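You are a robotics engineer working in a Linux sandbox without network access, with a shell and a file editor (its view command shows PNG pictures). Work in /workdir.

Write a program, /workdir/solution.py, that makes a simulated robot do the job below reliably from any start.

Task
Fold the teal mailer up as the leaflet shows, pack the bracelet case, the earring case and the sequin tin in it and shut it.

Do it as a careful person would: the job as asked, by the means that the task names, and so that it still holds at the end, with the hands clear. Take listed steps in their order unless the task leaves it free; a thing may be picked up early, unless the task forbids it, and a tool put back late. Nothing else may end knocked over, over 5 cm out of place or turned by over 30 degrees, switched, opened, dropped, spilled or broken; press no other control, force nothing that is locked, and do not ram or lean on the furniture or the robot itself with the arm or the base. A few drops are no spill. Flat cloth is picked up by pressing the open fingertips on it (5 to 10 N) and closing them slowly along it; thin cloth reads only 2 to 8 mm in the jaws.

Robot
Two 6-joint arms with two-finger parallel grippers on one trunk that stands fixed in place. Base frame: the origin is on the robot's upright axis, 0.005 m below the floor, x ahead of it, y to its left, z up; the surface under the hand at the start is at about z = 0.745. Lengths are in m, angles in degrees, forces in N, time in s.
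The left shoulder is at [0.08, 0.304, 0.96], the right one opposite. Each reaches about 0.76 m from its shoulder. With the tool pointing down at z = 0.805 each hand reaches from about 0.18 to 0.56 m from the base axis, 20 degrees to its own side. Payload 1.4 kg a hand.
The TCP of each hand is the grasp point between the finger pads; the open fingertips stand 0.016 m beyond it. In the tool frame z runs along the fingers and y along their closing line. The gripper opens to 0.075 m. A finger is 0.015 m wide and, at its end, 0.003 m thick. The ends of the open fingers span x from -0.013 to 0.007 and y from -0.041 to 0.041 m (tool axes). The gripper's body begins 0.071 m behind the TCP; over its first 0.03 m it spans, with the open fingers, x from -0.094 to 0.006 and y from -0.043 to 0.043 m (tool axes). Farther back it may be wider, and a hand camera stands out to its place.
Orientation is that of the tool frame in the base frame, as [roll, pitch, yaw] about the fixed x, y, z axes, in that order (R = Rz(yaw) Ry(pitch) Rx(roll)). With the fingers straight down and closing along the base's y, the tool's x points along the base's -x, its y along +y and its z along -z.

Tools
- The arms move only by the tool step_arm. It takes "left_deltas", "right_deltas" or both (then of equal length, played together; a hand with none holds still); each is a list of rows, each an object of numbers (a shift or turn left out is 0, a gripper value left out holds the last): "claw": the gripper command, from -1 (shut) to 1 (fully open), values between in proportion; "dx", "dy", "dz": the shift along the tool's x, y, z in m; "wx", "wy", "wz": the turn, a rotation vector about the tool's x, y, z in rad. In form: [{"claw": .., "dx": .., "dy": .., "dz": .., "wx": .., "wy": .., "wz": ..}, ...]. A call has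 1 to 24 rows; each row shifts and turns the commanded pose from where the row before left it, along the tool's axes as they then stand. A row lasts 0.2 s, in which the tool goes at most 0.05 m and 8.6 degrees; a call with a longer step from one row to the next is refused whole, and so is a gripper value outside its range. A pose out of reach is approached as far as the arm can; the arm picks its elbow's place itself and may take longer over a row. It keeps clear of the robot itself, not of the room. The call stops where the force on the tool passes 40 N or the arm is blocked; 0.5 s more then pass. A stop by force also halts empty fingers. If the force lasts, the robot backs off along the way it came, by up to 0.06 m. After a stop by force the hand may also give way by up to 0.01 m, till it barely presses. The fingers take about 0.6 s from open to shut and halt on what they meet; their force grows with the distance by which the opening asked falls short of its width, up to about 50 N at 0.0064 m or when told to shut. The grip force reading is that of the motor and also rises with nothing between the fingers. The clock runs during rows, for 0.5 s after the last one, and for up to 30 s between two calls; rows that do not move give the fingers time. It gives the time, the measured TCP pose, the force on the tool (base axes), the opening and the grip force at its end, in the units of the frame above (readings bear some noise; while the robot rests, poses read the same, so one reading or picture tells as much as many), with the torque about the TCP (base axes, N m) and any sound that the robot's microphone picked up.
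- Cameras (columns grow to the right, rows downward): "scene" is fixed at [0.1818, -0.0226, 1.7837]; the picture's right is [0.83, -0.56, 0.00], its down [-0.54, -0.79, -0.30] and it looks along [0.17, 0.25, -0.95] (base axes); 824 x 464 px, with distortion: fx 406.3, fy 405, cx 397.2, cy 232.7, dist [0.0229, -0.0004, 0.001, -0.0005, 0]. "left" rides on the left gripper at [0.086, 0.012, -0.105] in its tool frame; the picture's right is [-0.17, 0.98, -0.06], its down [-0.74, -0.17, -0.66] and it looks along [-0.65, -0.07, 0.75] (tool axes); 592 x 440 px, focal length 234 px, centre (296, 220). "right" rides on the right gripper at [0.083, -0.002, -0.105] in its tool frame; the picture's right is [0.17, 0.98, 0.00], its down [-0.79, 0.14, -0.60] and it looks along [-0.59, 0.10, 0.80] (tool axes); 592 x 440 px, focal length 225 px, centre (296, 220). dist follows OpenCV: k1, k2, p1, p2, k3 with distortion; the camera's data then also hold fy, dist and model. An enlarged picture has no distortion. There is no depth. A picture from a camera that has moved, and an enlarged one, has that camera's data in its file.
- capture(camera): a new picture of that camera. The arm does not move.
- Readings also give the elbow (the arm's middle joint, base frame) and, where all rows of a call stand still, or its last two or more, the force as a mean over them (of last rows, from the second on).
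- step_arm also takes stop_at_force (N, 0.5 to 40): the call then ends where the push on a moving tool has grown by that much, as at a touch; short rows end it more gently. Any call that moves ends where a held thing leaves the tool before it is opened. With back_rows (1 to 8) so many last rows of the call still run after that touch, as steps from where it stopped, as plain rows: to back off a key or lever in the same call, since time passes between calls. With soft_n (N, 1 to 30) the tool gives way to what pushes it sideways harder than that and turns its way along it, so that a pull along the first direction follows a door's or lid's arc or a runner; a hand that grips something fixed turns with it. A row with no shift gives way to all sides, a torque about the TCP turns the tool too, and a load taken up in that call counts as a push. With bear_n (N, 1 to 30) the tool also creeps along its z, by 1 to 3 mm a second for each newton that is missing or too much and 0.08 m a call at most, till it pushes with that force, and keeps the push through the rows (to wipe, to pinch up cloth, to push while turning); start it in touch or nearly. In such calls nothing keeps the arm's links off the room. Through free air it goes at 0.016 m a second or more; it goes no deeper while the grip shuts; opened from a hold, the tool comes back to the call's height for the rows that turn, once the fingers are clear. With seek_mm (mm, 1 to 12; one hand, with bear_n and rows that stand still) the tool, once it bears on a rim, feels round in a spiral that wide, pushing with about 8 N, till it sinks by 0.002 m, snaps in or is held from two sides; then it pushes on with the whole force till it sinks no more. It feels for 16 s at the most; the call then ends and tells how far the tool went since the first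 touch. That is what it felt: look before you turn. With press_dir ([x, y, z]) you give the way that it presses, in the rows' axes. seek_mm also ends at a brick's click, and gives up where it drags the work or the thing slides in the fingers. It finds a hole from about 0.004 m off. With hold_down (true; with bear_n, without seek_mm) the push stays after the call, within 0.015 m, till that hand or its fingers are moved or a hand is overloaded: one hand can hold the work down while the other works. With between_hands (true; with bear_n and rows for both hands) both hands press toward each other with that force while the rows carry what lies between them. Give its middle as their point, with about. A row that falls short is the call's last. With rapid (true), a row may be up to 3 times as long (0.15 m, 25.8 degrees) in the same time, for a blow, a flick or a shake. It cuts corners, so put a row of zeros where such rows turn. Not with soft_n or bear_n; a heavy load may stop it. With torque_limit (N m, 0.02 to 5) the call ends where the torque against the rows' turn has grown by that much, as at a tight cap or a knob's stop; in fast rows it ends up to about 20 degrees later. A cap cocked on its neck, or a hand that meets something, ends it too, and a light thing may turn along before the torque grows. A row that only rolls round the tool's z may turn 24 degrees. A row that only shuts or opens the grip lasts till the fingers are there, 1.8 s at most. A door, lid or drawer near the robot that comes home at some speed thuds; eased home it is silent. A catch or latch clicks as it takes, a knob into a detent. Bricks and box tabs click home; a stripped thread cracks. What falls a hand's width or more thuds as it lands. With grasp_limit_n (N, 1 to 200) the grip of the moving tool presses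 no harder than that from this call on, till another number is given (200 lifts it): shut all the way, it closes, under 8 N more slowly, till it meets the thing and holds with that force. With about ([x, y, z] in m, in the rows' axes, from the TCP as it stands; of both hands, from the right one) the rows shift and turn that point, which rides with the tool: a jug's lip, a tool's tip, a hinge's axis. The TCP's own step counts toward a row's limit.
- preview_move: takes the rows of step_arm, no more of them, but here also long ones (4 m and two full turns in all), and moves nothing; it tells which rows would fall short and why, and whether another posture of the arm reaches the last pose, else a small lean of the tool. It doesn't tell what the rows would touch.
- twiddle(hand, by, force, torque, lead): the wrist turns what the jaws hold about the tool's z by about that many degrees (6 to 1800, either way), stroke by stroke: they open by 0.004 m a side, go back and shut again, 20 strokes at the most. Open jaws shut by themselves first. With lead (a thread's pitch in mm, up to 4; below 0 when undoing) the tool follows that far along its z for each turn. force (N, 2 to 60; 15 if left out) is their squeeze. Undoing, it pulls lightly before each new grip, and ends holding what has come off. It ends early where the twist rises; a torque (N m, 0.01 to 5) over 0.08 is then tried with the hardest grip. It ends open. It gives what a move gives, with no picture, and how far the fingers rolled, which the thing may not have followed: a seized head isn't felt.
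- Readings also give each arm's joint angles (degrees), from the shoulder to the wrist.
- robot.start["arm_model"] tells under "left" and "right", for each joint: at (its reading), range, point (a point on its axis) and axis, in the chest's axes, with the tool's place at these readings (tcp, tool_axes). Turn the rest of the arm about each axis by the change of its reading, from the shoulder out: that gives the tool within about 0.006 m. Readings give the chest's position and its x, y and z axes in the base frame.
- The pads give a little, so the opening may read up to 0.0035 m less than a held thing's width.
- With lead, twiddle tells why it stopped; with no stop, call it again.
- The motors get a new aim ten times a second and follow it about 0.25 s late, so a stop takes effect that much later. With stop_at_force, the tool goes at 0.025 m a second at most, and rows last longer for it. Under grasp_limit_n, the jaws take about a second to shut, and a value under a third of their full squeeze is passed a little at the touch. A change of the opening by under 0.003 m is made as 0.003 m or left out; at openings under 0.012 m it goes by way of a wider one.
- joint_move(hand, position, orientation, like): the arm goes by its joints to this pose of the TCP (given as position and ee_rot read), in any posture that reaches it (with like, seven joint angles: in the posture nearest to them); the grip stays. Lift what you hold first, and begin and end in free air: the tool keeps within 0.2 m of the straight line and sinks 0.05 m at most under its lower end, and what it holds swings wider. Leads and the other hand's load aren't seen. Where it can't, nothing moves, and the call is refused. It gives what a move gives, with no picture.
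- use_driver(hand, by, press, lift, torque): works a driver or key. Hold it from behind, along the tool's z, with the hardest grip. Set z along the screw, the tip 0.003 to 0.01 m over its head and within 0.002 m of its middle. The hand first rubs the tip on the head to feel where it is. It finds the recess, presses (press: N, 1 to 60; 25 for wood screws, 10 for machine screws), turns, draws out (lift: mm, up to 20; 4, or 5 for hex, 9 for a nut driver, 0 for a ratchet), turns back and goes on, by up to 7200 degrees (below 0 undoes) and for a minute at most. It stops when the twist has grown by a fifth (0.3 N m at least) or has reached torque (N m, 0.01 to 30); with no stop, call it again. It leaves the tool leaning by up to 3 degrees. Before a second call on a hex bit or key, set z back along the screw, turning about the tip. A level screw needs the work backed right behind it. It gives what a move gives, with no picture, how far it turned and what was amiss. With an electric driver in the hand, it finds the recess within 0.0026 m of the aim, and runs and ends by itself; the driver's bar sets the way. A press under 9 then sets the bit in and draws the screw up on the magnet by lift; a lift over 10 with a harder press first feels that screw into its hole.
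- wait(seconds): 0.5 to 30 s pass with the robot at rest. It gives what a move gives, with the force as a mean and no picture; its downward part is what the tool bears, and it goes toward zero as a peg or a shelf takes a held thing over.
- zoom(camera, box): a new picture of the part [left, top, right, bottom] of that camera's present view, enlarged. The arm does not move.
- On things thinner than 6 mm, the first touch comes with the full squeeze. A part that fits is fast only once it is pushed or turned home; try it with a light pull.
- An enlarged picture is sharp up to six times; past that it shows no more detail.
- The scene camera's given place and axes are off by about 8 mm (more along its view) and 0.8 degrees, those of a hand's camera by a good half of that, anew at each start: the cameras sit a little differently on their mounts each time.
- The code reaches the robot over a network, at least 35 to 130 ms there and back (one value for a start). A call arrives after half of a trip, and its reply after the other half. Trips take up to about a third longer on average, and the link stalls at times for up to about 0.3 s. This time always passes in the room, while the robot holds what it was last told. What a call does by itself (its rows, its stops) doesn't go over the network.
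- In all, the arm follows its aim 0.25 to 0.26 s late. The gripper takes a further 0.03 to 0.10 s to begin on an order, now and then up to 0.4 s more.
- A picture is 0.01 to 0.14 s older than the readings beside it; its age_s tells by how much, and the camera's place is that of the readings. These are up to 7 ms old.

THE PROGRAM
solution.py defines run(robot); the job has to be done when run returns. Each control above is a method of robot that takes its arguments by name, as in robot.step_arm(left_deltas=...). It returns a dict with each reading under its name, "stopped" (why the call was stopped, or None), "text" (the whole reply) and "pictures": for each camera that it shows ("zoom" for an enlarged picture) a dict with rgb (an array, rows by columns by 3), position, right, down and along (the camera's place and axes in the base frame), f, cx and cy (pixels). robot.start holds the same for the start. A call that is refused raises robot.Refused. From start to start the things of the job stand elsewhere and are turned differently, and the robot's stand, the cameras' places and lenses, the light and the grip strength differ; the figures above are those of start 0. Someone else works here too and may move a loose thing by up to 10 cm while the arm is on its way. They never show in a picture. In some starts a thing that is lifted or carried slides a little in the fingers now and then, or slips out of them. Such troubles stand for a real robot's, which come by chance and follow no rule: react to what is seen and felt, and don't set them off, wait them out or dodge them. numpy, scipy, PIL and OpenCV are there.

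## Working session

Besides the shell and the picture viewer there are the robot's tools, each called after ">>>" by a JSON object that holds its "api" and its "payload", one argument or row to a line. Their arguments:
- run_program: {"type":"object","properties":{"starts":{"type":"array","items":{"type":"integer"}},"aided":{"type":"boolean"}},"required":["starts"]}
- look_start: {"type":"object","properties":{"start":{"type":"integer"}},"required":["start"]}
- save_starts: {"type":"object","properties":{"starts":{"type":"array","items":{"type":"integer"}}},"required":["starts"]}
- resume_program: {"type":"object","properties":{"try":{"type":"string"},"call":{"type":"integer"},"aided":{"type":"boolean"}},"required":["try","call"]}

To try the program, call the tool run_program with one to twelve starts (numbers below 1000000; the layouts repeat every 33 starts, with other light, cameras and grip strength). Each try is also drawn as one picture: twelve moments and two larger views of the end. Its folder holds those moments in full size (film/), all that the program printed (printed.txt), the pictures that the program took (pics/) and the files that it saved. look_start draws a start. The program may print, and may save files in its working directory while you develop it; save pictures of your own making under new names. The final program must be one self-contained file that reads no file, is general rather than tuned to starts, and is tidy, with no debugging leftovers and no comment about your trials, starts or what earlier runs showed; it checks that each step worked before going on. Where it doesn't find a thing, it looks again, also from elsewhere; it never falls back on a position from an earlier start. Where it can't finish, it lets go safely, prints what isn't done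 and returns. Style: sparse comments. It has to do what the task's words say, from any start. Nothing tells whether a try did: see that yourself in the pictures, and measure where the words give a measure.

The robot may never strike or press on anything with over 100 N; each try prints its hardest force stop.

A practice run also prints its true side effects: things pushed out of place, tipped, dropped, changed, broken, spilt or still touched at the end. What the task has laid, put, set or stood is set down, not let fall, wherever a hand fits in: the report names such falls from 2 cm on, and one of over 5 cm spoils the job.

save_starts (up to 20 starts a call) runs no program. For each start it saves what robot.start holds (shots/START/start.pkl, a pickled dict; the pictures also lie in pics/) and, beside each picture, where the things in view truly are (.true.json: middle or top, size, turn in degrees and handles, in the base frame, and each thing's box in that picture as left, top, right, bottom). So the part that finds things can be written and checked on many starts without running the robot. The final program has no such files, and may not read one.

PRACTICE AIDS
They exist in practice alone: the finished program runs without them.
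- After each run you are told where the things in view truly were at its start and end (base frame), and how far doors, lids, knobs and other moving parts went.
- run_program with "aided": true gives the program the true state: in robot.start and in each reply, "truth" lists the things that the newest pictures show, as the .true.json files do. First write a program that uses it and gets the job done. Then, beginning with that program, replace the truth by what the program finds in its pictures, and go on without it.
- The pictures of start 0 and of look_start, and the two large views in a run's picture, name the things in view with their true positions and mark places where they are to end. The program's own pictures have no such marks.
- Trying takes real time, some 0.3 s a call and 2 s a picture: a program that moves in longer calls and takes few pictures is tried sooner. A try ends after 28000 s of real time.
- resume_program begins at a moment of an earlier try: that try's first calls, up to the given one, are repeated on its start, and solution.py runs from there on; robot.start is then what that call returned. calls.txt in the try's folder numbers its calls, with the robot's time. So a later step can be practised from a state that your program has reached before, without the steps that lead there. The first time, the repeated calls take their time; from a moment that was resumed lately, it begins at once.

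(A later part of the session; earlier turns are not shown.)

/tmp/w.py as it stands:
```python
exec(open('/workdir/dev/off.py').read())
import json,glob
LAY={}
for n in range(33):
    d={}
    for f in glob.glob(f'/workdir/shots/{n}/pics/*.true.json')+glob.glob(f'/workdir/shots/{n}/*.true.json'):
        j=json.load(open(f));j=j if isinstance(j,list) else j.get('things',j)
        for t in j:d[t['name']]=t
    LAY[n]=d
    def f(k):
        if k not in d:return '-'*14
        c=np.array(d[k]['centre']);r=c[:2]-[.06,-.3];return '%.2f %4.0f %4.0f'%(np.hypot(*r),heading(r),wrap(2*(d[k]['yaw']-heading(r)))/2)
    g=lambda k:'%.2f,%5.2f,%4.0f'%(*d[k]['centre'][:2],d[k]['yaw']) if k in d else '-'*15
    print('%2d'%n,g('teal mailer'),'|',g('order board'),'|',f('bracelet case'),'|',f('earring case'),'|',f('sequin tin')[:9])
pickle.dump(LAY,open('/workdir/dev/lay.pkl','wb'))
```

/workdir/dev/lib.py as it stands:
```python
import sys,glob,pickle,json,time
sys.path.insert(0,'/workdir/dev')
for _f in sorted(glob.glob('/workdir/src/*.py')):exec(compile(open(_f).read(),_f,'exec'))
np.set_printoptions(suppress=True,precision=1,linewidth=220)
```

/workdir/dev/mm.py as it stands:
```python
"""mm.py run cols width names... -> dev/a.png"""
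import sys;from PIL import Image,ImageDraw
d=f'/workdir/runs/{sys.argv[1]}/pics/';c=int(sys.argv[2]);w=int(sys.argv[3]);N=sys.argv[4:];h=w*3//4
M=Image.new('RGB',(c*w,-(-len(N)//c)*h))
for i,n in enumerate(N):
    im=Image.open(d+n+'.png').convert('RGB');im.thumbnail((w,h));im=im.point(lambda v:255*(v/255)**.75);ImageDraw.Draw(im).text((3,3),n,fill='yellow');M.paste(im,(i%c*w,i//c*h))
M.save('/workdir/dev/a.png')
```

```bash
cd /workdir && cat src/d_plan.py
```

```text
# ---------------------------------------------------------------- watching

TABLE = 745
HOME = (410, 110, -90)
FLAT = np.r_[15, 15, 3, np.full(len(HINGES), 0.01)]
DRIFT = np.r_[8, 8, 3, np.full(len(HINGES), 4.0)]
# The angles at which a side's outer wall, top and inner wall come to rest on their way to being locked.
WALL_STATES = [(0, 0, 22), (42, 0, 18), (40, 45, 16), (45, 45, 42), (51, 45, 68), (89.7, 77, 102.3)]


class Watcher(Body):
    """What the robot knows of the mailer, the things and the room.

    Work on one side of the mailer is described in axes in which that side is the right one.
    """

    def __init__(self, robot):
        super().__init__(robot)
        self.scene = robot.start["pictures"]["scene"]
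        self.greys = {name: grey_of(picture) for name, picture in robot.start["pictures"].items()}
        self.scene_error = np.eye(4)
        self.box, self.board, self.room = level(*HOME, TABLE), None, None
        self.angles, self.doubt, self.drift = dict.fromkeys(HINGES, 0.0), FLAT.copy(), DRIFT.copy()
        self.things, self.side, self.right_limit, self.towable = {}, "right", -300, False

    @property
    def mirror(self):
        return np.diag([SIGN[self.side], 1.0, 1, 1])

    @property
    def axes(self):
        return self.box @ self.mirror

    def part(self, name):
        return name if name in PANELS else f"{self.side} {name.replace('_', ' ')}"

    def angle(self, name):
        return self.angles[self.part(name)]

    def spot(self, name, u, v, outside=0.0, **angles):
        """Where a point of the blank, so far off its outer face, gets to with these hinge angles."""
        poses = fold(self.angles | {self.part(hinge): angle for hinge, angle in angles.items()})
        return carry(self.mirror @ poses[NAMES.index(self.part(name))] @ self.mirror, [u, v, -outside])

    def expect(self, doubt, **angles):
        for name, angle in angles.items():
            self.angles[self.part(name)] = angle
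            self.doubt[3 + HINGES.index(self.part(name))] = doubt

    def fix(self, **angles):
        """Note creases that can no longer move."""
        self.expect(0.1, **angles)
        self.drift[[3 + HINGES.index(self.part(name)) for name in angles]] = 0.1

    def robot_balls(self, margin):
        return np.vstack([MOUNTS] + [np.c_[arm.balls(arm.q, self.opening(arm)), RADII + margin]
                                     for arm in self.arms.values()])

    def hand_view(self, arm, doubt=(0.5, 0.15)):
        picture = self.robot.capture(camera=arm.name)["pictures"][arm.name]
        return View(picture, arm.tip() @ arm.eye, doubt, self.greys[arm.name], self.robot_balls(2))

    def scene_view(self, points=None, doubt=(2, 0.15)):
        """A picture from the scene camera, enlarged round the points if any are given."""
        if points is None:
            picture = self.robot.capture(camera="scene")["pictures"]["scene"]
        else:
            pixels = project(self.scene, carry(invert(self.scene_error @ camera_pose(self.scene)), points))
            size = np.array(self.scene["rgb"].shape[1::-1])
            box = np.r_[np.clip(pixels.min(0) - 25, 0, size - 80), np.clip(pixels.max(0) + 25, 80, size)]
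            picture = self.robot.zoom(camera="scene", box=box.astype(int).tolist())["pictures"]["zoom"]
        return View(picture, self.scene_error @ camera_pose(picture), doubt, self.greys["scene"],
                    self.robot_balls(4 + doubt[0]))

    def look(self, *arms, unsure=(), around=0):
        """Find the mailer's pose and folds anew, trusting the first hand's camera the most.

        For hinges that may stand at any angle, the hands first get out of the scene camera's way.
        """
        views = [self.hand_view(arm, doubt) for arm, doubt in zip(arms, [(0.5, 0.15), (1.5, 0.4)])]
        if unsure:
            self.stand_clear(*arms)
        area = carry(self.box, skin(self.angles))[:, None] + around * COMPASS[::3]
        views.append(self.scene_view(area.reshape(-1, 3)))
        fit = self.explain(views, unsure, 90 if around else 40)
        if fit.share < 0.45:
            raise Trouble("the mailer is not where it was")
        self.box, self.angles, self.doubt = fit.box, fit.angles, fit.doubt
        self.towable |= self.angles["front"] > 20.5
        return fit

    def explain(self, views, unsure, span):
        """The best fit, trying other places for the mailer and other angles for hinges that look wrong."""
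        doubt = np.hypot(self.doubt, self.drift)
        best = Fit(views, self.box, self.angles, doubt)
        rough = find_mailer(views[-1], self.box, self.angles, place_of(self.box)[2] + np.arange(-span, span + 1, 5))
        if rough is not None and np.any(apart(rough, best.box) > [8, 5]):
            best = max(best, Fit(views, rough, self.angles, doubt), key=lambda fit: fit.score)
        # The tuck flap is mostly seen edge on, and may then look wrong at any angle.
        steady = (self.drift[3:] < 1) | (np.array([*self.angles.values()]) < 12) | np.isin(HINGES, "tuck")
        urge = np.where(np.isin(HINGES, [*map(self.part, unsure)]), 1000.0, -1000 * steady)
        for _ in range(len(unsure) + 2):
            index = np.argmax(best.suspicion + urge)
            if best.suspicion[index] + urge[index] < 12:
                break
            hinge, reluctance = HINGES[index], 0.04 if urge[index] > 0 else 14 / doubt[3 + index] ** 2
            urge[index] = -1000
            states = [[angle] for angle in range(-15, 111, 25) if abs(angle - best.angles[hinge]) > 10]
            if hinge.endswith("outer"):
                states = WALL_STATES
            elif hinge == "lid" and "tuck" in unsure:
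                states = list(product(range(-15, 111, 25), (-15, 20, 55, 88)))
            doubt[3 + index:3 + index + len(states[0])] = 10
            rivals = [Fit(views, best.box, best.angles | dict(zip(HINGES[index:], state)), doubt) for state in states]
            best = max(best, *rivals,
                       key=lambda fit: fit.score - reluctance * abs(fit.angles[hinge] - self.angles[hinge]))
        return best


# ---------------------------------------------------------------- planning

HAND = slice(2 * len(FINGER) + len(PALM))
LINKS = slice(HAND.stop, None)
HAUL, NEVER = 4, 1e4
STRIDES = 0.2 * length(np.moveaxis(np.indices((3, 3, 3)) - 1, 0, -1) * [0.5, 1, 1])


def lack(room, wanted):
    return np.maximum(wanted - room, 0) ** 2


def clearance(tree, points, radii=0):
    return np.minimum(tree.query(points, distance_upper_bound=100)[0], 100) - radii


def spacing(balls, others):
    """The free room round each ball of one arm up to the other arm."""
    return (length(balls[..., None, :] - others[..., None, :, :]) - RADII).min(-1) - RADII


class Planner(Watcher):
    """Free ways for the arms, and places for the mailer at which they can work on it."""

    def __init__(self, robot):
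        super().__init__(robot)
        self.chance = np.random.default_rng(0)
        self.chosen, self.failed = None, []

    def path(self, arm):
        return Path(arm, self.axes)

    def hazard(self, arm, postures, card, bulk):
        other = self.other(arm)
        balls = arm.balls(postures, max(arm.gap, 40))
        radii = RADII + bulk * (RADII == RADII[0])
        room = np.min([clearance(card, balls, radii), clearance(self.room.obstacles, balls, radii),
                       balls[..., 2] - radii - self.box[2, 3], balls[..., 1] - radii - self.right_limit + 100,
                       spacing(balls, other.balls(other.goal, other.gap))], 0)
        return lack(room, 32).max(-1) + 10 * lack(arm.ease(arm.tip(postures)), 3)

    def travel(self, arm, pose, gap=None, bulk=0):
        """Take the hand to a pose in the base frame, round whatever is in the way."""
        end = arm.solve(pose)
        card = cKDTree(carry(self.box, skin(self.angles)))
        route = np.linspace(arm.goal, end, 4)
        lifted = [[arm.goal, *(arm.inverse(moved(stop, z=lift)) for stop in (arm.tip(arm.goal), pose)), end]
                  for lift in (40, 80, 130)]
        routes = np.array([route, *lifted])
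        for spread in (25, 20, 15, 10, 6, 4, 0):
            routes[:, 1:3] = np.clip(routes[:, 1:3], *arm.limits.T)
            postures = np.linspace(routes[:, :-1], routes[:, 1:], 7, axis=2).reshape(len(routes), -1, 6)
            steps = length(np.diff(arm.balls(postures, OPEN), axis=1)).max(-1)
            hazard = self.hazard(arm, postures, card, bulk)
            route = routes[np.argmin((steps * (20 + hazard[:, 1:] + hazard[:, :-1])).sum(1))]
            if hazard[0].max() <= hazard[0, [0, -1]].max() + 1 and spread == 25:
                break
            scatter = self.chance.normal(size=(40, 4, 6)) * self.chance.random((40, 4, 1)) * [[0], [1], [1], [0]]
            routes = np.array([route, *(route + spread * scatter)])
        self.play(Path(arm).swing(route[1]).swing(route[2], gap).swing(end))

    def rest(self, arm):
        point = np.array([290, 560 if arm is self.left else max(self.right_limit, -450), self.box[2, 3] + 235])
        return frame(attitude(arm.bearing(point) + 180), point)

    def park(self, arm):
        if apart(arm.tip(arm.goal), self.rest(arm))[0] > 20:
            self.travel(arm, self.rest(arm))

    def stand_clear(self, *first):
        for arm in dict.fromkeys([*first, self.left, self.right]):
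            self.park(arm)

    def inspect(self, hinges):
        """Look from aside as well, since different angles can look alike from above."""
        index, ways = NAMES.index(self.part(hinges[0])), np.arange(180, 361, 15)
        aim = carry(fold(self.angles)[index], OUTLINES[index].mean(0))
        poses = self.box @ frame(turn(Z, ways), aim) @ frame(attitude(0, 30), (110, 0, 130))
        card = cKDTree(carry(self.box, skin(self.angles)))
        costs = {arm: self.hazard(arm, arm.inverse(poses), card, 0) - 50 * sin(ways) for arm in self.arms.values()}
        arm = min(costs, key=lambda arm: costs[arm].min())
        self.travel(arm, poses[costs[arm].argmin()], NARROW)
        self.look(arm, unsure=hinges)

    def crowding(self, boxes):
        """What speaks against the mailer lying at these poses."""
        close = lack(clearance(self.room.obstacles, carry(boxes, skin(self.angles)[::2])), 20).sum(-1) / 25
        return close + lack(self.room.depth(carry(boxes, OUTLINES[0])), 5).max(-1) / 60

    def strain(self, plan, boxes):
        """How near to its limits a plan takes the arms. To press on the table, they aim nearer to the body."""
        eases = [arm.ease(boxes[..., None, :, :] @ poses, 22 * (poses[:, 2, 3:] < 3)).min(-1)
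                 for arm, poses in plan.items()]
        return sum(lack(ease, 5) / 2 + lack(ease, 18) / 120 + 5 * lack(ease, -1) for ease in eases)

    def risk(self, plan, boxes):
        """How near a plan takes the arms to the table's edge, the room, the mailer and each other."""
        card, total, bodies = cKDTree(skin(self.angles)), 0, []
        for arm, poses in plan.items():
            tips = boxes[:, None] @ poses
            balls = arm.balls(arm.inverse(tips), 40)
            links = (balls[:, :, LINKS] - boxes[:, None, None, :3, 3]) @ boxes[:, None, :3, :3]
            total += (lack(self.room.depth(tips[..., :3, 3]), 55) * (poses[:, 2, 3] < 3)).max(1) / 15
            total += lack(clearance(self.room.obstacles, balls, RADII), 15).max((1, 2)) / 8
            total += lack(clearance(card, links, RADII[LINKS]), 6).max((1, 2)) / 12
            bodies.append(balls)
        if len(bodies) == 2:
            worker, holder = bodies[0], bodies[1][:, :1]
            total += lack(np.minimum(spacing(worker, holder), spacing(holder, worker))[..., LINKS], 15).max((1, 2)) / 12
        return total

    def grips(self):
        """The ways to move the mailer, each with its plan, its cost, and whether it can turn it."""
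        grips = []
        if self.angles["back"] < 40:
            ways = product(self.arms.values(), (-130, 0, 130), range(0, 360, 45))
            grips += [(partial(self.drag, arm, pose), {arm: np.array([pose, backed(pose, 50)])}, 3, False)
                      for arm, u, camera in ways for pose in [frame(attitude(camera), (u, 0, 2))]]
        if self.towable:
            ways = product(self.arms.values(), (-40, 40), (0, 180), (0, -12, 12, -24, 24))
            grips += [(partial(self.tow, arm, way), {arm: self.front_keys(*way)}, abs(way[2]) / 12, True)
                      for arm, *way in ways]
        return grips

    def haulage(self, yaw):
        """Places for the mailer, the cost of getting to each, and a function that gives the first move there."""
        here, grips = place_of(self.box), self.grips()
        yaw = here[2] + wrap(yaw - here[2])
        spans = [at + step * np.arange(min((low - at) // step, -1), max((high - at) // step, 1) + 1)
                 for at, step, low, high in zip(here, (16, 36, 9), (290, -100, yaw - 70), (540, 440, yaw + 70))]
        places = np.stack(np.meshgrid(*spans, indexing="ij"), -1)
        boxes = level(*np.moveaxis(places, -1, 0), self.box[2, 3])
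        strain = np.array([extra + 3 * self.failed.count(("grip", index)) + self.strain(plan, boxes)
                           + NEVER * (not turns) * (places[..., 2] != here[2])
                           for index, (_, plan, extra, turns) in enumerate(grips)])
        toll = (strain + self.crowding(boxes)) / 6 + np.maximum(strain - 12, 0)
        held, free = np.full(strain.shape, NEVER), NEVER * np.any(places != here, -1)
        for _ in range(36):
            held = np.minimum(grey_erosion(held, structure=-STRIDES[None]) + toll, free + strain + HAUL)
            free = np.minimum(free, held.min(0))

        def first_move(goal):
            route = [np.unravel_index(length(places - goal).argmin(), free.shape)]
            grip = held.argmin(0)[route[0]]
            costs = np.pad(held[grip], 1, constant_values=np.inf)
            while held[grip][route[-1]] < (free + strain[grip] + HAUL)[route[-1]]:
                near = costs[tuple(slice(i, i + 3) for i in route[-1])] + STRIDES + NEVER * (STRIDES == 0)
                route.append(tuple(np.add(route[-1], np.unravel_index(near.argmin(), near.shape)) - 1))
            if free[route[-1]] > 0:
                return first_move(places[route[-1]])
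            self.chosen = "grip", grip
            return partial(grips[grip][0], np.array([boxes[node] for node in route[::-1]]))

        return places[free > 0], free[free > 0], first_move

    def rate(self, plan, variants, home, places, fares=0):
        """The best pair of a place and a variant: its cost, the variant's index, and the place."""
        boxes = level(*places.T, self.box[2, 3])
        askew = np.abs(wrap(places[:, 2] - home[2]))
        away = (length(places[:, :2] - home[:2]) / 200) ** 2 + (askew / 40) ** 2 + lack(-askew, -55) / 10
        cost = fares + away + self.crowding(boxes)
        fair = np.argsort(cost)[:1500]
        choices = []
        for index, (extra, self.side, *arguments) in enumerate(variants):
            poses = {arm: placed(self.mirror, np.array(keys)) for arm, keys in plan(*arguments).items()}
            total = extra + 2 * self.failed.count(index) + cost[fair] + self.strain(poses, boxes[fair])
            few = np.argsort(total)[:80]
            total = total[few] + self.risk(poses, boxes[fair[few]])
            choices.append((total.min(), index, places[fair[few[total.argmin()]]]))
        return min(choices)

    def station(self, plan, variants, home=HOME, moves=8):
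        """Choose among the variants of a step, first moving the mailer where that helps.

        A variant is its cost, its side and the plan's arguments. The plan gives each arm's key poses.
        """
        for move in range(moves + 1):
            staying, self.chosen, _ = self.rate(plan, variants, home, place_of(self.box)[None])
            cost = worth = staying - 2 - move
            if worth > HAUL + 1 and move < moves:
                *ways, first_move = self.haulage(home[2])
                cost, _, place = self.rate(plan, variants, home, *ways)
            _, self.side, *arguments = variants[self.chosen]
            self.report(staying, cost, [first_move(place)] if cost < worth else [], arguments)
            if cost >= worth:
                return arguments
            self.side = "right"
            first_move(place)()

    def report(self, *_):
        pass

    def approach(self, *aims):
        """Bring each hand to its pose and opening."""
        arms = [arm for arm, _, _ in aims]
        self.park(self.other(arms[0]))
        for arm, pose, gap in aims:
            self.travel(arm, placed(self.axes, pose), gap)
        self.confirm(*arms)

    def confirm(self, *arms):
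        """See that the mailer still lies as it did."""
        before = self.box
        self.look(*arms)
        if np.any(apart(before, self.box) > [15, 8]):
            raise Trouble("the mailer has moved")

    def clamp(self, path, force):
        """Play a path, shut the jaws, and make sure that they hold card."""
        self.play(path.jaws(0), grasp_limit_n=force)
        if self.opening(path.arm) > 5:
            self.play(Path(path.arm).stay(5))
        if not 1 < self.opening(path.arm) < 8:
            raise Trouble("the jaws missed the card")

    def follow(self, arm, poses, limit=60, **options):
        for pose in poses:
            if self.steer(self.path(arm).line(pose, **{"rows": 2} | options), tries=1) > limit:
                raise Trouble("the hand is caught")

    def press_on(self, arm, pose, force):
        self.play(self.path(arm).line(moved(pose, z=8), 10).line(pose, 3).stay().stay(4, force=-force * Z))

    def lift_off(self, arm, height=80):
        self.play(self.path(arm).unload().back(12, rows=2).shift(z=height))

    def drag(self, arm, pose, boxes, force=11):
        """Slide the flat blank under the open fingertips. They slip on it, and so have to go farther."""
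        self.approach((arm, moved(pose, z=50), OPEN))
        self.press_on(arm, pose, force)
        farther = frame(origin=np.outer([0.15, 0.3, 0.45], (boxes[-1] - boxes[0])[:3, 3])) @ boxes[-1]
        route, path = [*boxes, *farther[arm.ease(farther @ pose) > 3]], Path(arm)
        for before, after in zip(route, route[1:]):
            path.line(after @ pose, 12, force=force * (0.5 * unit((after - before)[:3, 3]) - Z))
        self.play(path)
        self.play(Path(arm).line(arm.tip(), rows=3, force=-force * Z).shift(z=3, rows=3, relax=True).shift(z=60))
        self.box = boxes[-1]
        self.doubt[:3] = 15, 15, 8
        self.look(arm, around=40)

    @property
    def front_slope(self):
        """The angle at which the front wall is held. It would slide out of jaws that close much more askew."""
        return min(self.angles["front"] + 32, 62) if self.angles["front"] < 62 else 90

    def on_front(self, u, camera, lean, angle=None):
        """The pose in which the jaws hold the front wall by its faces."""
        slope = self.front_slope
        reach = 41 if slope < 90 else 37
        point = turn(X, -(angle or slope)) @ [u, -reach, 0] - 61.5 * Y
        return frame(turn(X, 90 - slope) @ attitude(camera, lean), point)

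    def over_front(self, *way):
        return backed(self.on_front(*way, self.angles["front"]), 50)

    def front_keys(self, *way):
        return np.array([self.on_front(*way), self.on_front(*way, self.angles["front"]), self.over_front(*way)])

    def around_front(self, *way):
        """The pose from which the jaws close on the front wall, and the room that it takes up between them."""
        wall, slope = self.angles["front"], self.front_slope
        slack = 22 * sin(slope - wall)
        return moved(self.on_front(*way, wall), 0, -sin(slope) * slack / 2, 1.5 - cos(slope) * slack / 2), slack

    def take_front(self, arm, *way):
        around, slack = self.around_front(*way)
        self.steer(self.path(arm).line(backed(around, 34), 12), within=1.5)
        self.play(self.path(arm).line(around, 7))
        self.clamp(self.path(arm).stay(gap=slack + 3).line(self.on_front(*way), rows=5, gap=0), 30)

    def leave_front(self, arm, *way):
        path = self.path(arm).unload(2).line(self.around_front(*way)[0], rows=4, gap=32)
        self.play(path.stay().back(50), grasp_limit_n=200)

    def tow(self, arm, way, boxes):
        """Slide the mailer by its front wall."""
        self.approach((arm, self.over_front(*way), 32))
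        self.take_front(arm, *way)
        held, path = moved(self.on_front(*way), z=1), Path(arm)
        for before, after in zip(boxes, boxes[1:]):
            path.line(after @ held, 12, rows=1 + int(apart(before, after)[1] / 4))
        # A wall that springs back far pushes the mailer away as the jaws open.
        beyond = boxes[-1] @ moved(held, y=-10)
        if self.front_slope < 90 and arm.ease(beyond) > 0:
            path.line(beyond)
        try:
            self.steer(path)
        finally:
            self.box = level(*place_of(arm.tip() @ invert(held)), self.box[2, 3])
            self.doubt[:3] = 12, 12, 6
        self.leave_front(arm, *way)
        self.look(arm)
```

```bash
cd /workdir && f=runs/143_start367/calls.txt; wc -l $f; grep -n -i -E "stopped|short|out of reach|refus" $f | cut -c1-420 | head -30; echo; sed -n 1,3p $f | cut -c1-300; cat dev/go.sh dev/build.sh; cat dev/graft.py; ls dev
```

```text
745 runs/143_start367/calls.txt

1 0.8 s joint_move
2 1.6 s joint_move
3 1.7 s capture
#!/bin/bash
echo "import sys;sys.path.insert(0,'/workdir/dev');import w
def run(robot): w.main(robot,$1)" > /workdir/solution.py
#!/bin/bash
cd /workdir; python3 - <<'P'
import glob,re
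t=''.join(open(f).read() for f in sorted(glob.glob('src/*.py')))
t=t.replace('    def report(self, *_):\n        pass\n\n','')
t=re.sub(r' *self\.report(_grip)?\(.*\n','',t)
open('final.py','w').write(t);compile(t,'final','exec')
print(len(t.split('\n')),'lines; long:',[i for i,l in enumerate(t.split('\n'),1) if len(l)>120],'report' in t)
names=set(re.findall(r'def (\w+)',t))|set(re.findall(r'\b[A-Z][A-Z_]{2,}\b',t))|set(re.findall(r'self\.(\w+)',t))
print('once:',[n for n in names if len(re.findall(r'\b'+n+r'\b',t))<2])
P
"""resume an unaided try with the calibration of a checkpoint from the same start"""
import w
from w import *
def go(robot,ck,place,angles,until,first_failed=1,**flags):
    class G(Dev):
        began=False
        def attempt(s,name,work,done,hinges):
            if not s.began:
                s.began=True;s.note(robot.start)
                for a in s.arms.values():s.settle(a);a.gap=s.opening(a)
                s.box=level(*place,s.box[2,3]);s.angles|=angles;s.side='right';s.doubt[:3]=12,12,6
                s.look(unsure=hinges,around=60)
                def again():
                    s.failed=s.failed or [None]*first_failed;work()
                return super().attempt(name,again,done,hinges)
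            return super().attempt(name,work,done,hinges)
    w.main(robot,ck=ck,until=until,cls=G,**flags)
__pycache__
a.png
all.sh
an2.py
an3.py
an4.py
an5.py
an6.py
an7.py
an8.py
b.png
bd.py
build.sh
cal.pkl
cal.py
clear.py
clr.py
clut.py
col.py
d.sh
dd.sh
devkit.py
dry.py
e1.py
e2.py
e3.py
e4.py
ed.py
ends.py
ex.py
ex2.py
f1.py
f2.py
f3.py
f4.py
geo.py
go.sh
graft.py
hist.py
items.py
jl.py
jumps.py
k.sh
kin.py
l.sh
lag.py
lags.py
last.sh
lay.pkl
lib.py
lib0.py
lib1.py
lk.py
m0.png
m1.png
m2.png
mm.py
mont.py
off.py
probe.py
rect.png
rect.py
riv.py
rp.sh
s.py
s_move.py
st.sh
summ.py
t1.py
t2.py
t3.py
t4.py
t5.py
ta.py
top.py
tr.sh
tt.py
tv.py
v2.py
vis.py
vs.py
vs2.py
vt.py
vx.py
w.py
why.py
win.sh
x0.py
x1.py
x2.py
```

```bash
cd /workdir && f=runs/143_start361/calls.txt; wc -l $f; awk 'NR>735 && NR<812' $f | cut -c1-110 | paste - - - | column -t -s$'\t' | cut -c1-220; ls runs/143_start361/pics | grep png | tail -62 | tr '\n' ' '
```

```text
866 runs/143_start361/calls.txt
716_zoom.png 718_zoom.png 722_right.png 723_left.png 724_zoom.png 739_right.png 740_zoom.png 753_right.png 756_zoom.png 759_left.png 760_right.png 761_zoom.png 775_left.png 776_zoom.png 789_left.png 793_zoom.png 795_left.png 796_zoom.png 800_left.png 802_zoom.png 805_left.png 806_zoom.png 811_zoom.png 813_left.png 816_zoom.png 818_left.png 819_zoom.png 840_left.png 842_zoom.png 845_zoom.png 847_left.png 850_zoom.png 852_left.png 853_zoom.png 858_zoom.png 860_left.png 862_zoom.png 864_left.png 865_zoom.png 870_zoom.png 872_left.png 875_zoom.png 877_right.png 878_zoom.png 883_zoom.png 885_left.png 887_zoom.png 889_left.png 890_zoom.png 895_zoom.png 897_left.png 899_zoom.png 902_left.png 903_zoom.png 908_zoom.png 910_left.png 912_zoom.png 914_left.png 915_zoom.png 920_zoom.png 922_left.png 924_zoom.png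 bash: column: command not found
```

```bash
cd /workdir && python3 dev/mm.py 143_start361 4 400 793_zoom 795_left 796_zoom 800_left 802_zoom 805_left 806_zoom 811_zoom 813_left 816_zoom 818_left 819_zoom 840_left 842_zoom 845_zoom 847_left; cat dev/w.py | head -80; cat dev/k.sh
```

```text
"""Development wrapper: logging, truth, dumps, checkpoints."""
import os,traceback
exec(open('/workdir/dev/lib.py').read())
from devkit import log,Spy,truthline
LONG={'front':'front wall','back':'back wall','lid':'lid','tuck':'tuck flap'}
for _s in SIGN:
    for k,v in {'front ear':'front ear','back ear':'back ear','outer':'outer wall','top':'wall top','inner':'inner wall','wing':'lid wing'}.items():LONG[f'{_s} {k}']=f'{_s} {v}'
from devkit import SHORT
JL=open('joints.txt','w')
class Dev(Job):
    TRUTH=False;DUMP=True;STOP=True;TRACE=();CAM='zoom'
    def play(s,path,**k):
        super().play(path,**k);fn=[f.name for f in traceback.extract_stack()];a=path.arm
        print(json.dumps([s.robot.n,a.name,[f for f in fn if f not in('play','steer','follow')][-1]]+[np.round(x,2).tolist() for x in(a.goal,a.q,a.slack,a.load,path.rows[-1][0]-path.rows[max(-2,-len(path.rows))][0],s.reply[a.name+'_force'])]),file=JL,flush=True)
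        if set(fn)&set(s.TRACE) and 'travel' not in fn:
            a=path.arm
            T={}
            for c in s.CAM.split():
                if c=='zoom':Job.scene_view(s,carry(s.box,skin(s.angles)))
                else:s.robot.capture(camera={'own':a.name,'other':s.other(a).name}.get(c,c))
                T|={t['name']:t for t in s.robot.last['truth']}
            B=s.true_box(T['teal mailer']) if 'teal mailer' in T else s.box
            log(f'    ~{s.robot.n}',[f for f in fn if f not in('play','steer','follow')][-1],a.name[0],carry(invert(B@s.mirror),a.tip()[:3,3]).round().astype(int),'lag',((a.tip()-a.tip(a.goal))[:3,3]@s.axes[:3,:3]).round().astype(int),'g%.0f'%s.opening(a),'F',(np.array(s.reply[a.name+'_force'])@s.axes[:3,:3]).round().astype(int),truthline(T.values()))
    def fresh(s):
        return {t['name']:t for r in s.seen for t in r.get('truth') or []}
    def hand_view(s,*a,**k):
        v=super().hand_view(*a,**k);s.keep(v,a[0].name);return v
    def scene_view(s,*a,**k):
        v=super().scene_view(*a,**k);s.keep(v,'scene');return v
    def keep(s,v,name):
        s.seen.append({'truth':s.robot.last.get('truth')});p=dict(v.picture);p['rgb']=cv2.imencode('.png',p['rgb'])[1]
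        s.shots.append((name,p,v.pose,v.doubt[::3],s.greys[name],s.robot_balls(0),[(a.q,s.opening(a)) for a in s.arms.values()]))
    def dump(s,kind,**k):
        if s.DUMP:pickle.dump(dict(k,shots=s.shots,truth=s.fresh(),step=s.step,side=s.side,shift=s.shift),open(f'{kind}_{s.robot.n:04d}.pkl','wb'))
    def true_box(s,t):return s.shift@level(*np.array(t['centre'][:2])*1e3,t['yaw'],s.z0)
    def survey(s):
        s.seen,s.shots=[],[];super().survey();T=s.fresh()
        if T:
            t=T['teal mailer'];s.z0=t['centre'][2]*1e3
            yaw=heading(np.subtract(T['teal mailer right wall top']['centre'],T['teal mailer left wall top']['centre']))
            s.shift=s.box@invert(level(*np.array(t['centre'][:2])*1e3,yaw,s.z0));log('  box err',s.box[:3,3]-np.array(t['centre'])*1e3,round(wrap(place_of(s.box)[2]-yaw),2),t['foot_top_z'])
        log('  box',place_of(s.box),'edge %d %.2f'%s.room.edge,'things',[n[:3] for n in s.things]);s.dump('survey',box=s.box)
    def calibrate(s,S):
        if s.DUMP:pickle.dump((s.box,s.arms,s.shots,s.fresh()),open('cal.pkl','wb'))
        e={a:a.eye for a in s.arms.values()};super().calibrate(S);S=s.sight(S)
        E=np.array([(invert(a.tip(q))@s.box@c@invert(a.eye))[:3,3] for a,q,c in S])
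        log('  cal',len(S),E.std(0),*[x for a in e for x in(a.offset,(a.eye-e[a])[:3,3])])
    def look(s,*arms,**k):
        s.seen,s.shots=[],[];prior=(s.box,dict(s.angles),s.doubt.copy());
        try:fit=super().look(*arms,**k)
        finally:T=s.fresh();s.dump('look',prior=prior,drift=s.drift.copy(),unsure=k.get('unsure',()))
        o=f'  #{s.robot.n} '+(truthline(T.values()) if T else '%d,%d y%d '%tuple(place_of(s.box))+' '.join(f'{SHORT[LONG[n]]}={a:.0f}' for n,a in s.angles.items() if abs(a)>2))+f' |{fit.matched},{fit.share:.2f}'
        if 'teal mailer' in T:
            B=s.true_box(T['teal mailer']);e=place_of(invert(B)@s.box);o+=' e%.0f,%.0f,%.0f'%tuple(e)
            if s.TRUTH and (np.abs(e)>[3,3,1.5]).any():s.box=B;o+='!'
        for n in HINGES:
            t=T.get('teal mailer '+LONG[n])
            if t and 'now' in t:
                if abs(s.angles[n]-t['now'])>3.5 and not(n.split()[0] in s.latched and s.locked(n.split()[0]) and 'wing' not in n):o+=f" {SHORT[LONG[n]]}{s.angles[n]-t['now']:+.0f}"
                if s.TRUTH:s.angles[n]=t['now']
        log(o);return fit
    def note_thing(s,name,views,*a):
        ok=super().note_thing(name,views,*a);t=s.robot.truth.get(name)
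        if s.step>0:
            s.shots=s.shots[-len(views):];s.dump('thing',name=name,box=s.box)
            if t and ok:
                e=place_of(invert(s.shift@level(*np.array(t['centre'][:2])*1e3,t['yaw']))@s.things[name]);p=THINGS[name][2];e[2]=(e[2]+p/2)%p-p/2;log('  thing',name,e)
        return ok
    def pack(s,name):
        super().pack(name);t=s.robot.truth.get(name)
        if t:log('  ',name,carry(invert(s.true_box(s.robot.truth['teal mailer']))@s.shift,np.array(t['centre'])*1e3),'tilt',t['tilt'])
    def report_grip(s,arm,lean,width):
        P=invert(s.axes)@arm.tip();log('   probe %.1f: +%.1f f%.0f dz%.1f Fz%.0f'%(lean,s.opening(arm)-width,s.reply[arm.name+'_finger_force'],abs(P[2,1])*70,s.reply[arm.name+'_force'][2]))
    def report(s,staying,best,stages,arguments):
        f=lambda A:','.join(str(getattr(a,'name',[a])[0]) for a in A if np.ndim(a)==0 and not callable(a))
        if stages:log('  station %.0f>%.0f'%(staying,best),*[g.args[0].name[0].upper()+'%d,%d,%d'%tuple(place_of(g.args[-1][-1])) for g in stages])
        else:log('  station %.0f'%staying,s.side[0],f(arguments))
    def station(s,plan,variants,home=HOME,**k):
        A=super().station(plan,variants,home,**k);P={a:placed(s.mirror,np.array(k)) for a,k in plan(*A).items()};B=s.box[None]
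        c=[s.crowding(B)[0],s.strain(P,B)[0],s.risk(P,B)[0]]
grep "~\|!!\|^\[\|station\|TROU\|crowd\|DONE\|STOP\|FAIL" $(ls -d runs/* | tail -1)/log.txt | sed -E "s/ (Lfe|Lbe|Rbe|Rfe|L|Lw|Ro|Lo)[-+=][-0-9]+//g" | cut -c1-170
```

View /workdir/dev/a.png

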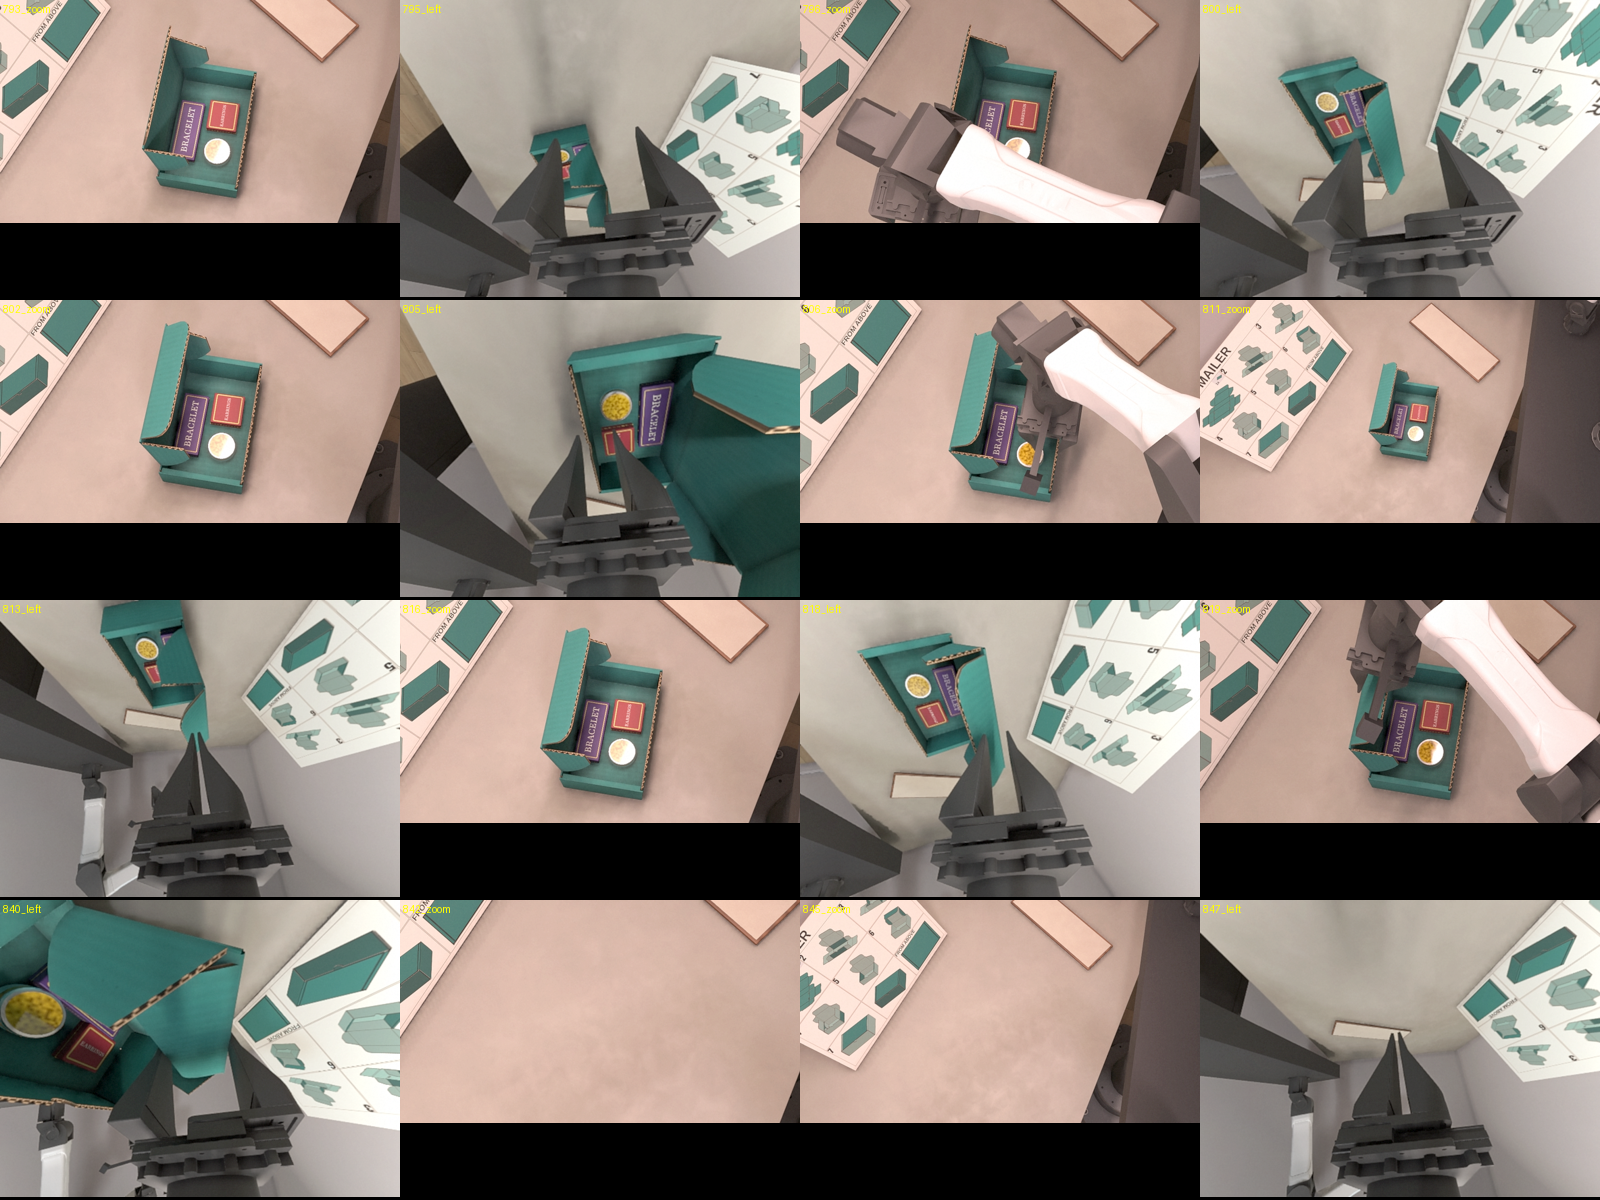

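```bash
cd /workdir && sed -n 80,140p dev/w.py; cat dev/devkit.py | head -70; cat dev/lib.py; awk '$1>=742 && $1<=790' runs/143_start361/calls.txt | awk '{printf "%s:%s:%s ",$1,$2,substr($4,1,4)}'; echo; awk '$1>=640' runs/143_start367/calls.txt | awk '{printf "%s:%d:%s ",$1,$2,substr($4,1,1)}'; ls runs/143_start367/pics | grep png | tail -42 | tr '\n' ' '; bash dev/go.sh "until=0,STOP=False"
```

```text
        c=[s.crowding(B)[0],s.strain(P,B)[0],s.risk(P,B)[0]]
        if sum(c)>10:
            card=cKDTree(carry(s.box,skin(s.angles)));W=[a.balls(a.inverse(s.box@p),40) for a,p in P.items()];o=''
            low=lambda n,x,t:f' {n}{x.min():.0f}@{[int(i) for i in np.unravel_index(x.argmin(),x.shape)]}' if x.min()<t else ''
            for (a,p),b in zip(P.items(),W):o+=' '+a.name[0]+':'+low('ease',a.ease(s.box@p),4)+low('room',clearance(s.room.obstacles,b,RADII),10)+low('card',clearance(card,b,RADII)[:,LINKS],7)+low('edge',s.room.depth((s.box@p)[:,:3,3])+999*(p[:,2,3]>=3),48)
            if len(W)==2:o+=low('arms',np.minimum(spacing(W[0],W[1][:1]),spacing(W[1][:1],W[0]))[:,LINKS],14)
            log('    crowd,strain,risk',np.int32(c),o)
        return A
    TRIES=0
    def attempt(s,name,work,done,hinges):
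        if not s.TRIES:return super().attempt(name,work,done,hinges)
        for _ in range(s.TRIES):
            work()
            if done():return True
    def recover(s,h):
        e=sys.exc_info()[1]
        if s.STOP:raise
        log('  TROUBLE',repr(e),'<'.join(f'{f.name}:{f.lineno}' for f in traceback.extract_tb(e.__traceback__)[::-1][:5]));super().recover(h)
    def save(s):
        r=s.robot;s.robot=None;s.seen,s.shots=[],[];pickle.dump((r.n,r.truth,s.__dict__),open(f'ck{s.step:02d}.pkl','wb'));s.robot=r
def main(robot,ck=None,until=99,cls=Dev,only=None,**flags):
    for k,v in flags.items():setattr(cls,k,v)
    if ck:
        job=cls.__new__(cls);n,T,job.__dict__=pickle.load(open('/workdir/runs/'+ck,'rb'));job.robot=Spy(robot,n);job.robot.truth=T
        for a in job.arms.values():a.__class__=Arm
        for k,v in dict(packer=None,right_limit=-348,failed=[],chosen=None,seated=set(),closed=False,towable=job.step>2).items():job.__dict__.setdefault(k,v)
        [a.__dict__.setdefault('berth',0) for a in job.arms.values()]
        if int(ck[:3])<111 and job.step>=14:job.step+=2
        if 'locked' in job.__dict__:job.latched=job.__dict__.pop('locked')
    else:job=cls(Spy(robot));job.step=0;job.shift=np.eye(4);job.seen,job.shots=[],[]
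    t0=time.time()
    if flags.get('NUDGE') and int(robot.start['right_position'][0]*1e4)%3==0:globals()['TUCK_LINE']=-30;log('NUDGE')
    for i,(name,*rest) in list(enumerate(job.steps()))[job.step:until]:
        if only and i not in only:continue
        job.step=i;job.save();log(f'[{i}] {name} #{job.robot.n} t={job.robot.t:.0f} real={time.time()-t0:.0f}')
        try:ok=job.attempt(name,*rest)
        except Exception as e:
            log('FAIL',repr(e),'<'.join(f'{f.name}:{f.lineno}' for f in traceback.extract_tb(e.__traceback__)[::-1][:6]));ok=False
        if not ok:log('STOPPED at',i,name);break
    else:job.step=i+1;job.save();log(f'DONE #{job.robot.n} t={job.robot.t:.0f} real={time.time()-t0:.0f}')
    return job

def replay(robot,run,a,b,cams='scene',split=99):
    """replay the motion calls a+1..b of a run, with pictures after each"""
    r=Spy(robot,a);f=open(f'/workdir/runs/{run}/calls.pkl','rb');box=None
    while True:
        n,k,A=pickle.load(f)
        if k=='zoom':box=A
        if n>a and k not in('capture','zoom'):
            key=[x for x in A if 'deltas' in x];parts=[dict(A,**{key[0]:A[key[0]][i:i+split]}) for i in range(0,len(A[key[0]]),split)] if key else [A]
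            for P in parts:
                getattr(r,k)(**P);T={}
                for c in cams.split():T|={t['name']:t for t in (r.zoom(**box) if c=='zoom' else r.capture(camera=c))['truth']}
                log(n,truthline(T.values()))
        if n>=b:break
import pickle,numpy as np,time
np.set_printoptions(suppress=True,precision=1,linewidth=220)
LOG=open('log.txt','w');TRACE=open('trace.txt','w');CALLS=open('calls.pkl','wb')
def log(*a): print(*a,file=LOG);LOG.flush()
SHORT={'front wall':'F','back wall':'B','lid':'L','tuck flap':'T'}
for s in('left','right'):
    for k,v in {'front ear':'fe','back ear':'be','outer wall':'o','wall top':'t','inner wall':'i','lid wing':'w'}.items():SHORT[s+' '+k]=s[0].upper()+v
def truthline(tr):
    o=[]
    for t in tr:
        n=t['name']
        if n=='teal mailer':o.insert(0,"%.0f,%.0f,%.0f"%tuple(np.array(t['centre'])*1e3)+f" y{t['yaw']:.0f}"+(f" t{t['tilt']}" if t['tilt'] else ''))
        elif n[12:] in SHORT and abs(t.get('now',0))>.5:o.append(f"{SHORT[n[12:]]}={t['now']:.0f}")
    return ' '.join(o[:1]+sorted(o[1:]))
class Spy:
    """Counts calls, keeps replies and logs what is unusual."""
    def __init__(s,robot,n=0):s._r=robot;s.start=robot.start;s.Refused=robot.Refused;s.n=n;s.truth={};s.calls=[];s.t=0;s._tr(robot.start)
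    def _tr(s,r):
        for t in r.get('truth') or []:s.truth[t['name']]=t
    def __getattr__(s,k):
        f=getattr(s._r,k)
        def g(**a):
            try:r=f(**a)
            except s.Refused as e:log('   REFUSED',k,str(e)[:200]);raise
            s.n+=1;pickle.dump((s.n,k,a),CALLS);CALLS.flush();s._tr(r);s.t=r.get('time_s',s.t);s.last=r
            if r.get('truth'):print(f'#{s.n}',truthline(r['truth']),file=TRACE,flush=True)
            if k not in('capture','zoom'):
                x=[l for l in r['text'].split('\n') if not l.startswith(('time_s','left_','right_','chest','left joints allow','right joints allow','stops so far'))]
                if x:log(f'  #{s.n} !!',' | '.join(x)[:300])
            return r
        return g
import sys,glob,pickle,json,time
sys.path.insert(0,'/workdir/dev')
for _f in sorted(glob.glob('/workdir/src/*.py')):exec(compile(open(_f).read(),_f,'exec'))
np.set_printoptions(suppress=True,precision=1,linewidth=220)
742:1368.5:step 743:1373.6:step 744:1373.7:capt 745:1378.5:step 746:1378.6:zoom 747:1391.3:step 748:1392.6:step 749:1392.7:capt 750:1392.8:zoom 751:1395.2:step 752:1397.1:step 753:1399.1:step 754:1404.8:step 755:1404.9:zoom 756:1414.3:step 757:1414.4:capt 758:1419.2:step 759:1419.3:zoom 760:1434.2:step 761:1434.2:capt 762:1434.4:zoom 763:1435.5:step 764:1436.6:step 765:1437.8:step 766:1439.0:step 767:1440.3:step 768:1441.7:step 769:1442.5:step 770:1443.3:step 771:1444.5:step 772:1445.7:step 773:1447.3:step 774:1448.6:step 775:1449.8:step 776:1451.5:step 777:1452.7:step 778:1454.3:step 779:1457.9:step 780:1461.3:step 781:1464.9:step 782:1466.7:step 783:1466.8:capt 784:1471.8:step 785:1471.9:zoom 786:1481.5:step 787:1483.4:step 788:1483.5:zoom 789:1492.8:step 790:1492.8:capt 
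640:1248:s 641:1249:s 642:1250:s 643:1254:s 644:1259:s 645:1259:c 646:1259:z 647:1261:s 648:1263:s 649:1265:s 650:1267:s 651:1270:s 652:1276:s 653:1276:z 654:1281:s 655:1282:j 656:1283:c 657:1287:s 658:1288:j 659:1290:s 660:1291:s 661:1292:j 662:1293:s 663:1294:j 664:1295:s 665:1295:j 666:1296:s 667:1297:j 668:1297:c 669:1302:s 670:1303:j 671:1305:s 672:1306:s 673:1307:j 674:1308:s 675:1309:j 676:1310:s 677:1311:j 678:1311:s 679:1312:j 680:1312:c 681:1317:s 682:1318:j 683:1320:s 684:1321:s 685:1321:j 686:1323:s 687:1323:j 688:1324:s 689:1325:j 690:1326:s 691:1327:j 692:1327:c 693:1332:s 694:1333:j 695:1335:s 696:1336:s 697:1337:j 698:1338:s 699:1339:j 700:1340:s 701:1340:j 702:1341:s 703:1342:j 704:1342:c 705:1347:s 706:1348:j 707:1350:s 708:1351:s 709:1352:j 710:1353:s 711:1353:j 712:1354:s 713:1355:j 714:1356:s 715:1357:j 716:1357:c 717:1362:s 718:1363:j 719:1365:s 720:1365:s 721:1366:j 722:1368:s 723:1368:j 724:1369:s 725:1370:j 726:1371:s 727:1372:j 728:1372:c 729:1377:s 730:1378:j 731:1380:s 732:1380:s 733:1381:j 734:1383:s 735:1383:j 736:1384:s 737:1385:j 738:1386:s 739:1387:j 740:1387:c 741:1389:s 742:1390:s 743:1391:j 744:1392:s 745:1393:j 543_zoom.png 545_left.png 546_zoom.png 552_left.png 553_zoom.png 555_left.png 557_zoom.png 564_left.png 565_zoom.png 569_right.png 570_left.png 571_zoom.png 599_right.png 600_zoom.png 613_right.png 614_zoom.png 632_right.png 634_zoom.png 636_left.png 637_zoom.png 645_left.png 646_zoom.png 650_left.png 651_zoom.png 657_left.png 658_zoom.png 661_left.png 662_right.png 663_zoom.png 688_left.png 689_zoom.png 703_left.png 704_zoom.png 711_zoom.png 715_scene.png 732_scene.png 749_scene.png 766_scene.png 783_scene.png 800_scene.png 817_scene.png 834_scene.png 
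```

```bash
cd /workdir && bash dev/go.sh "until=1,STOP=False" && python3 dev/mm.py 143_start367 3 520 661_left 662_right 663_zoom 688_left 689_zoom 703_left 704_zoom 711_zoom 715_scene
```

```text
(no output)
```

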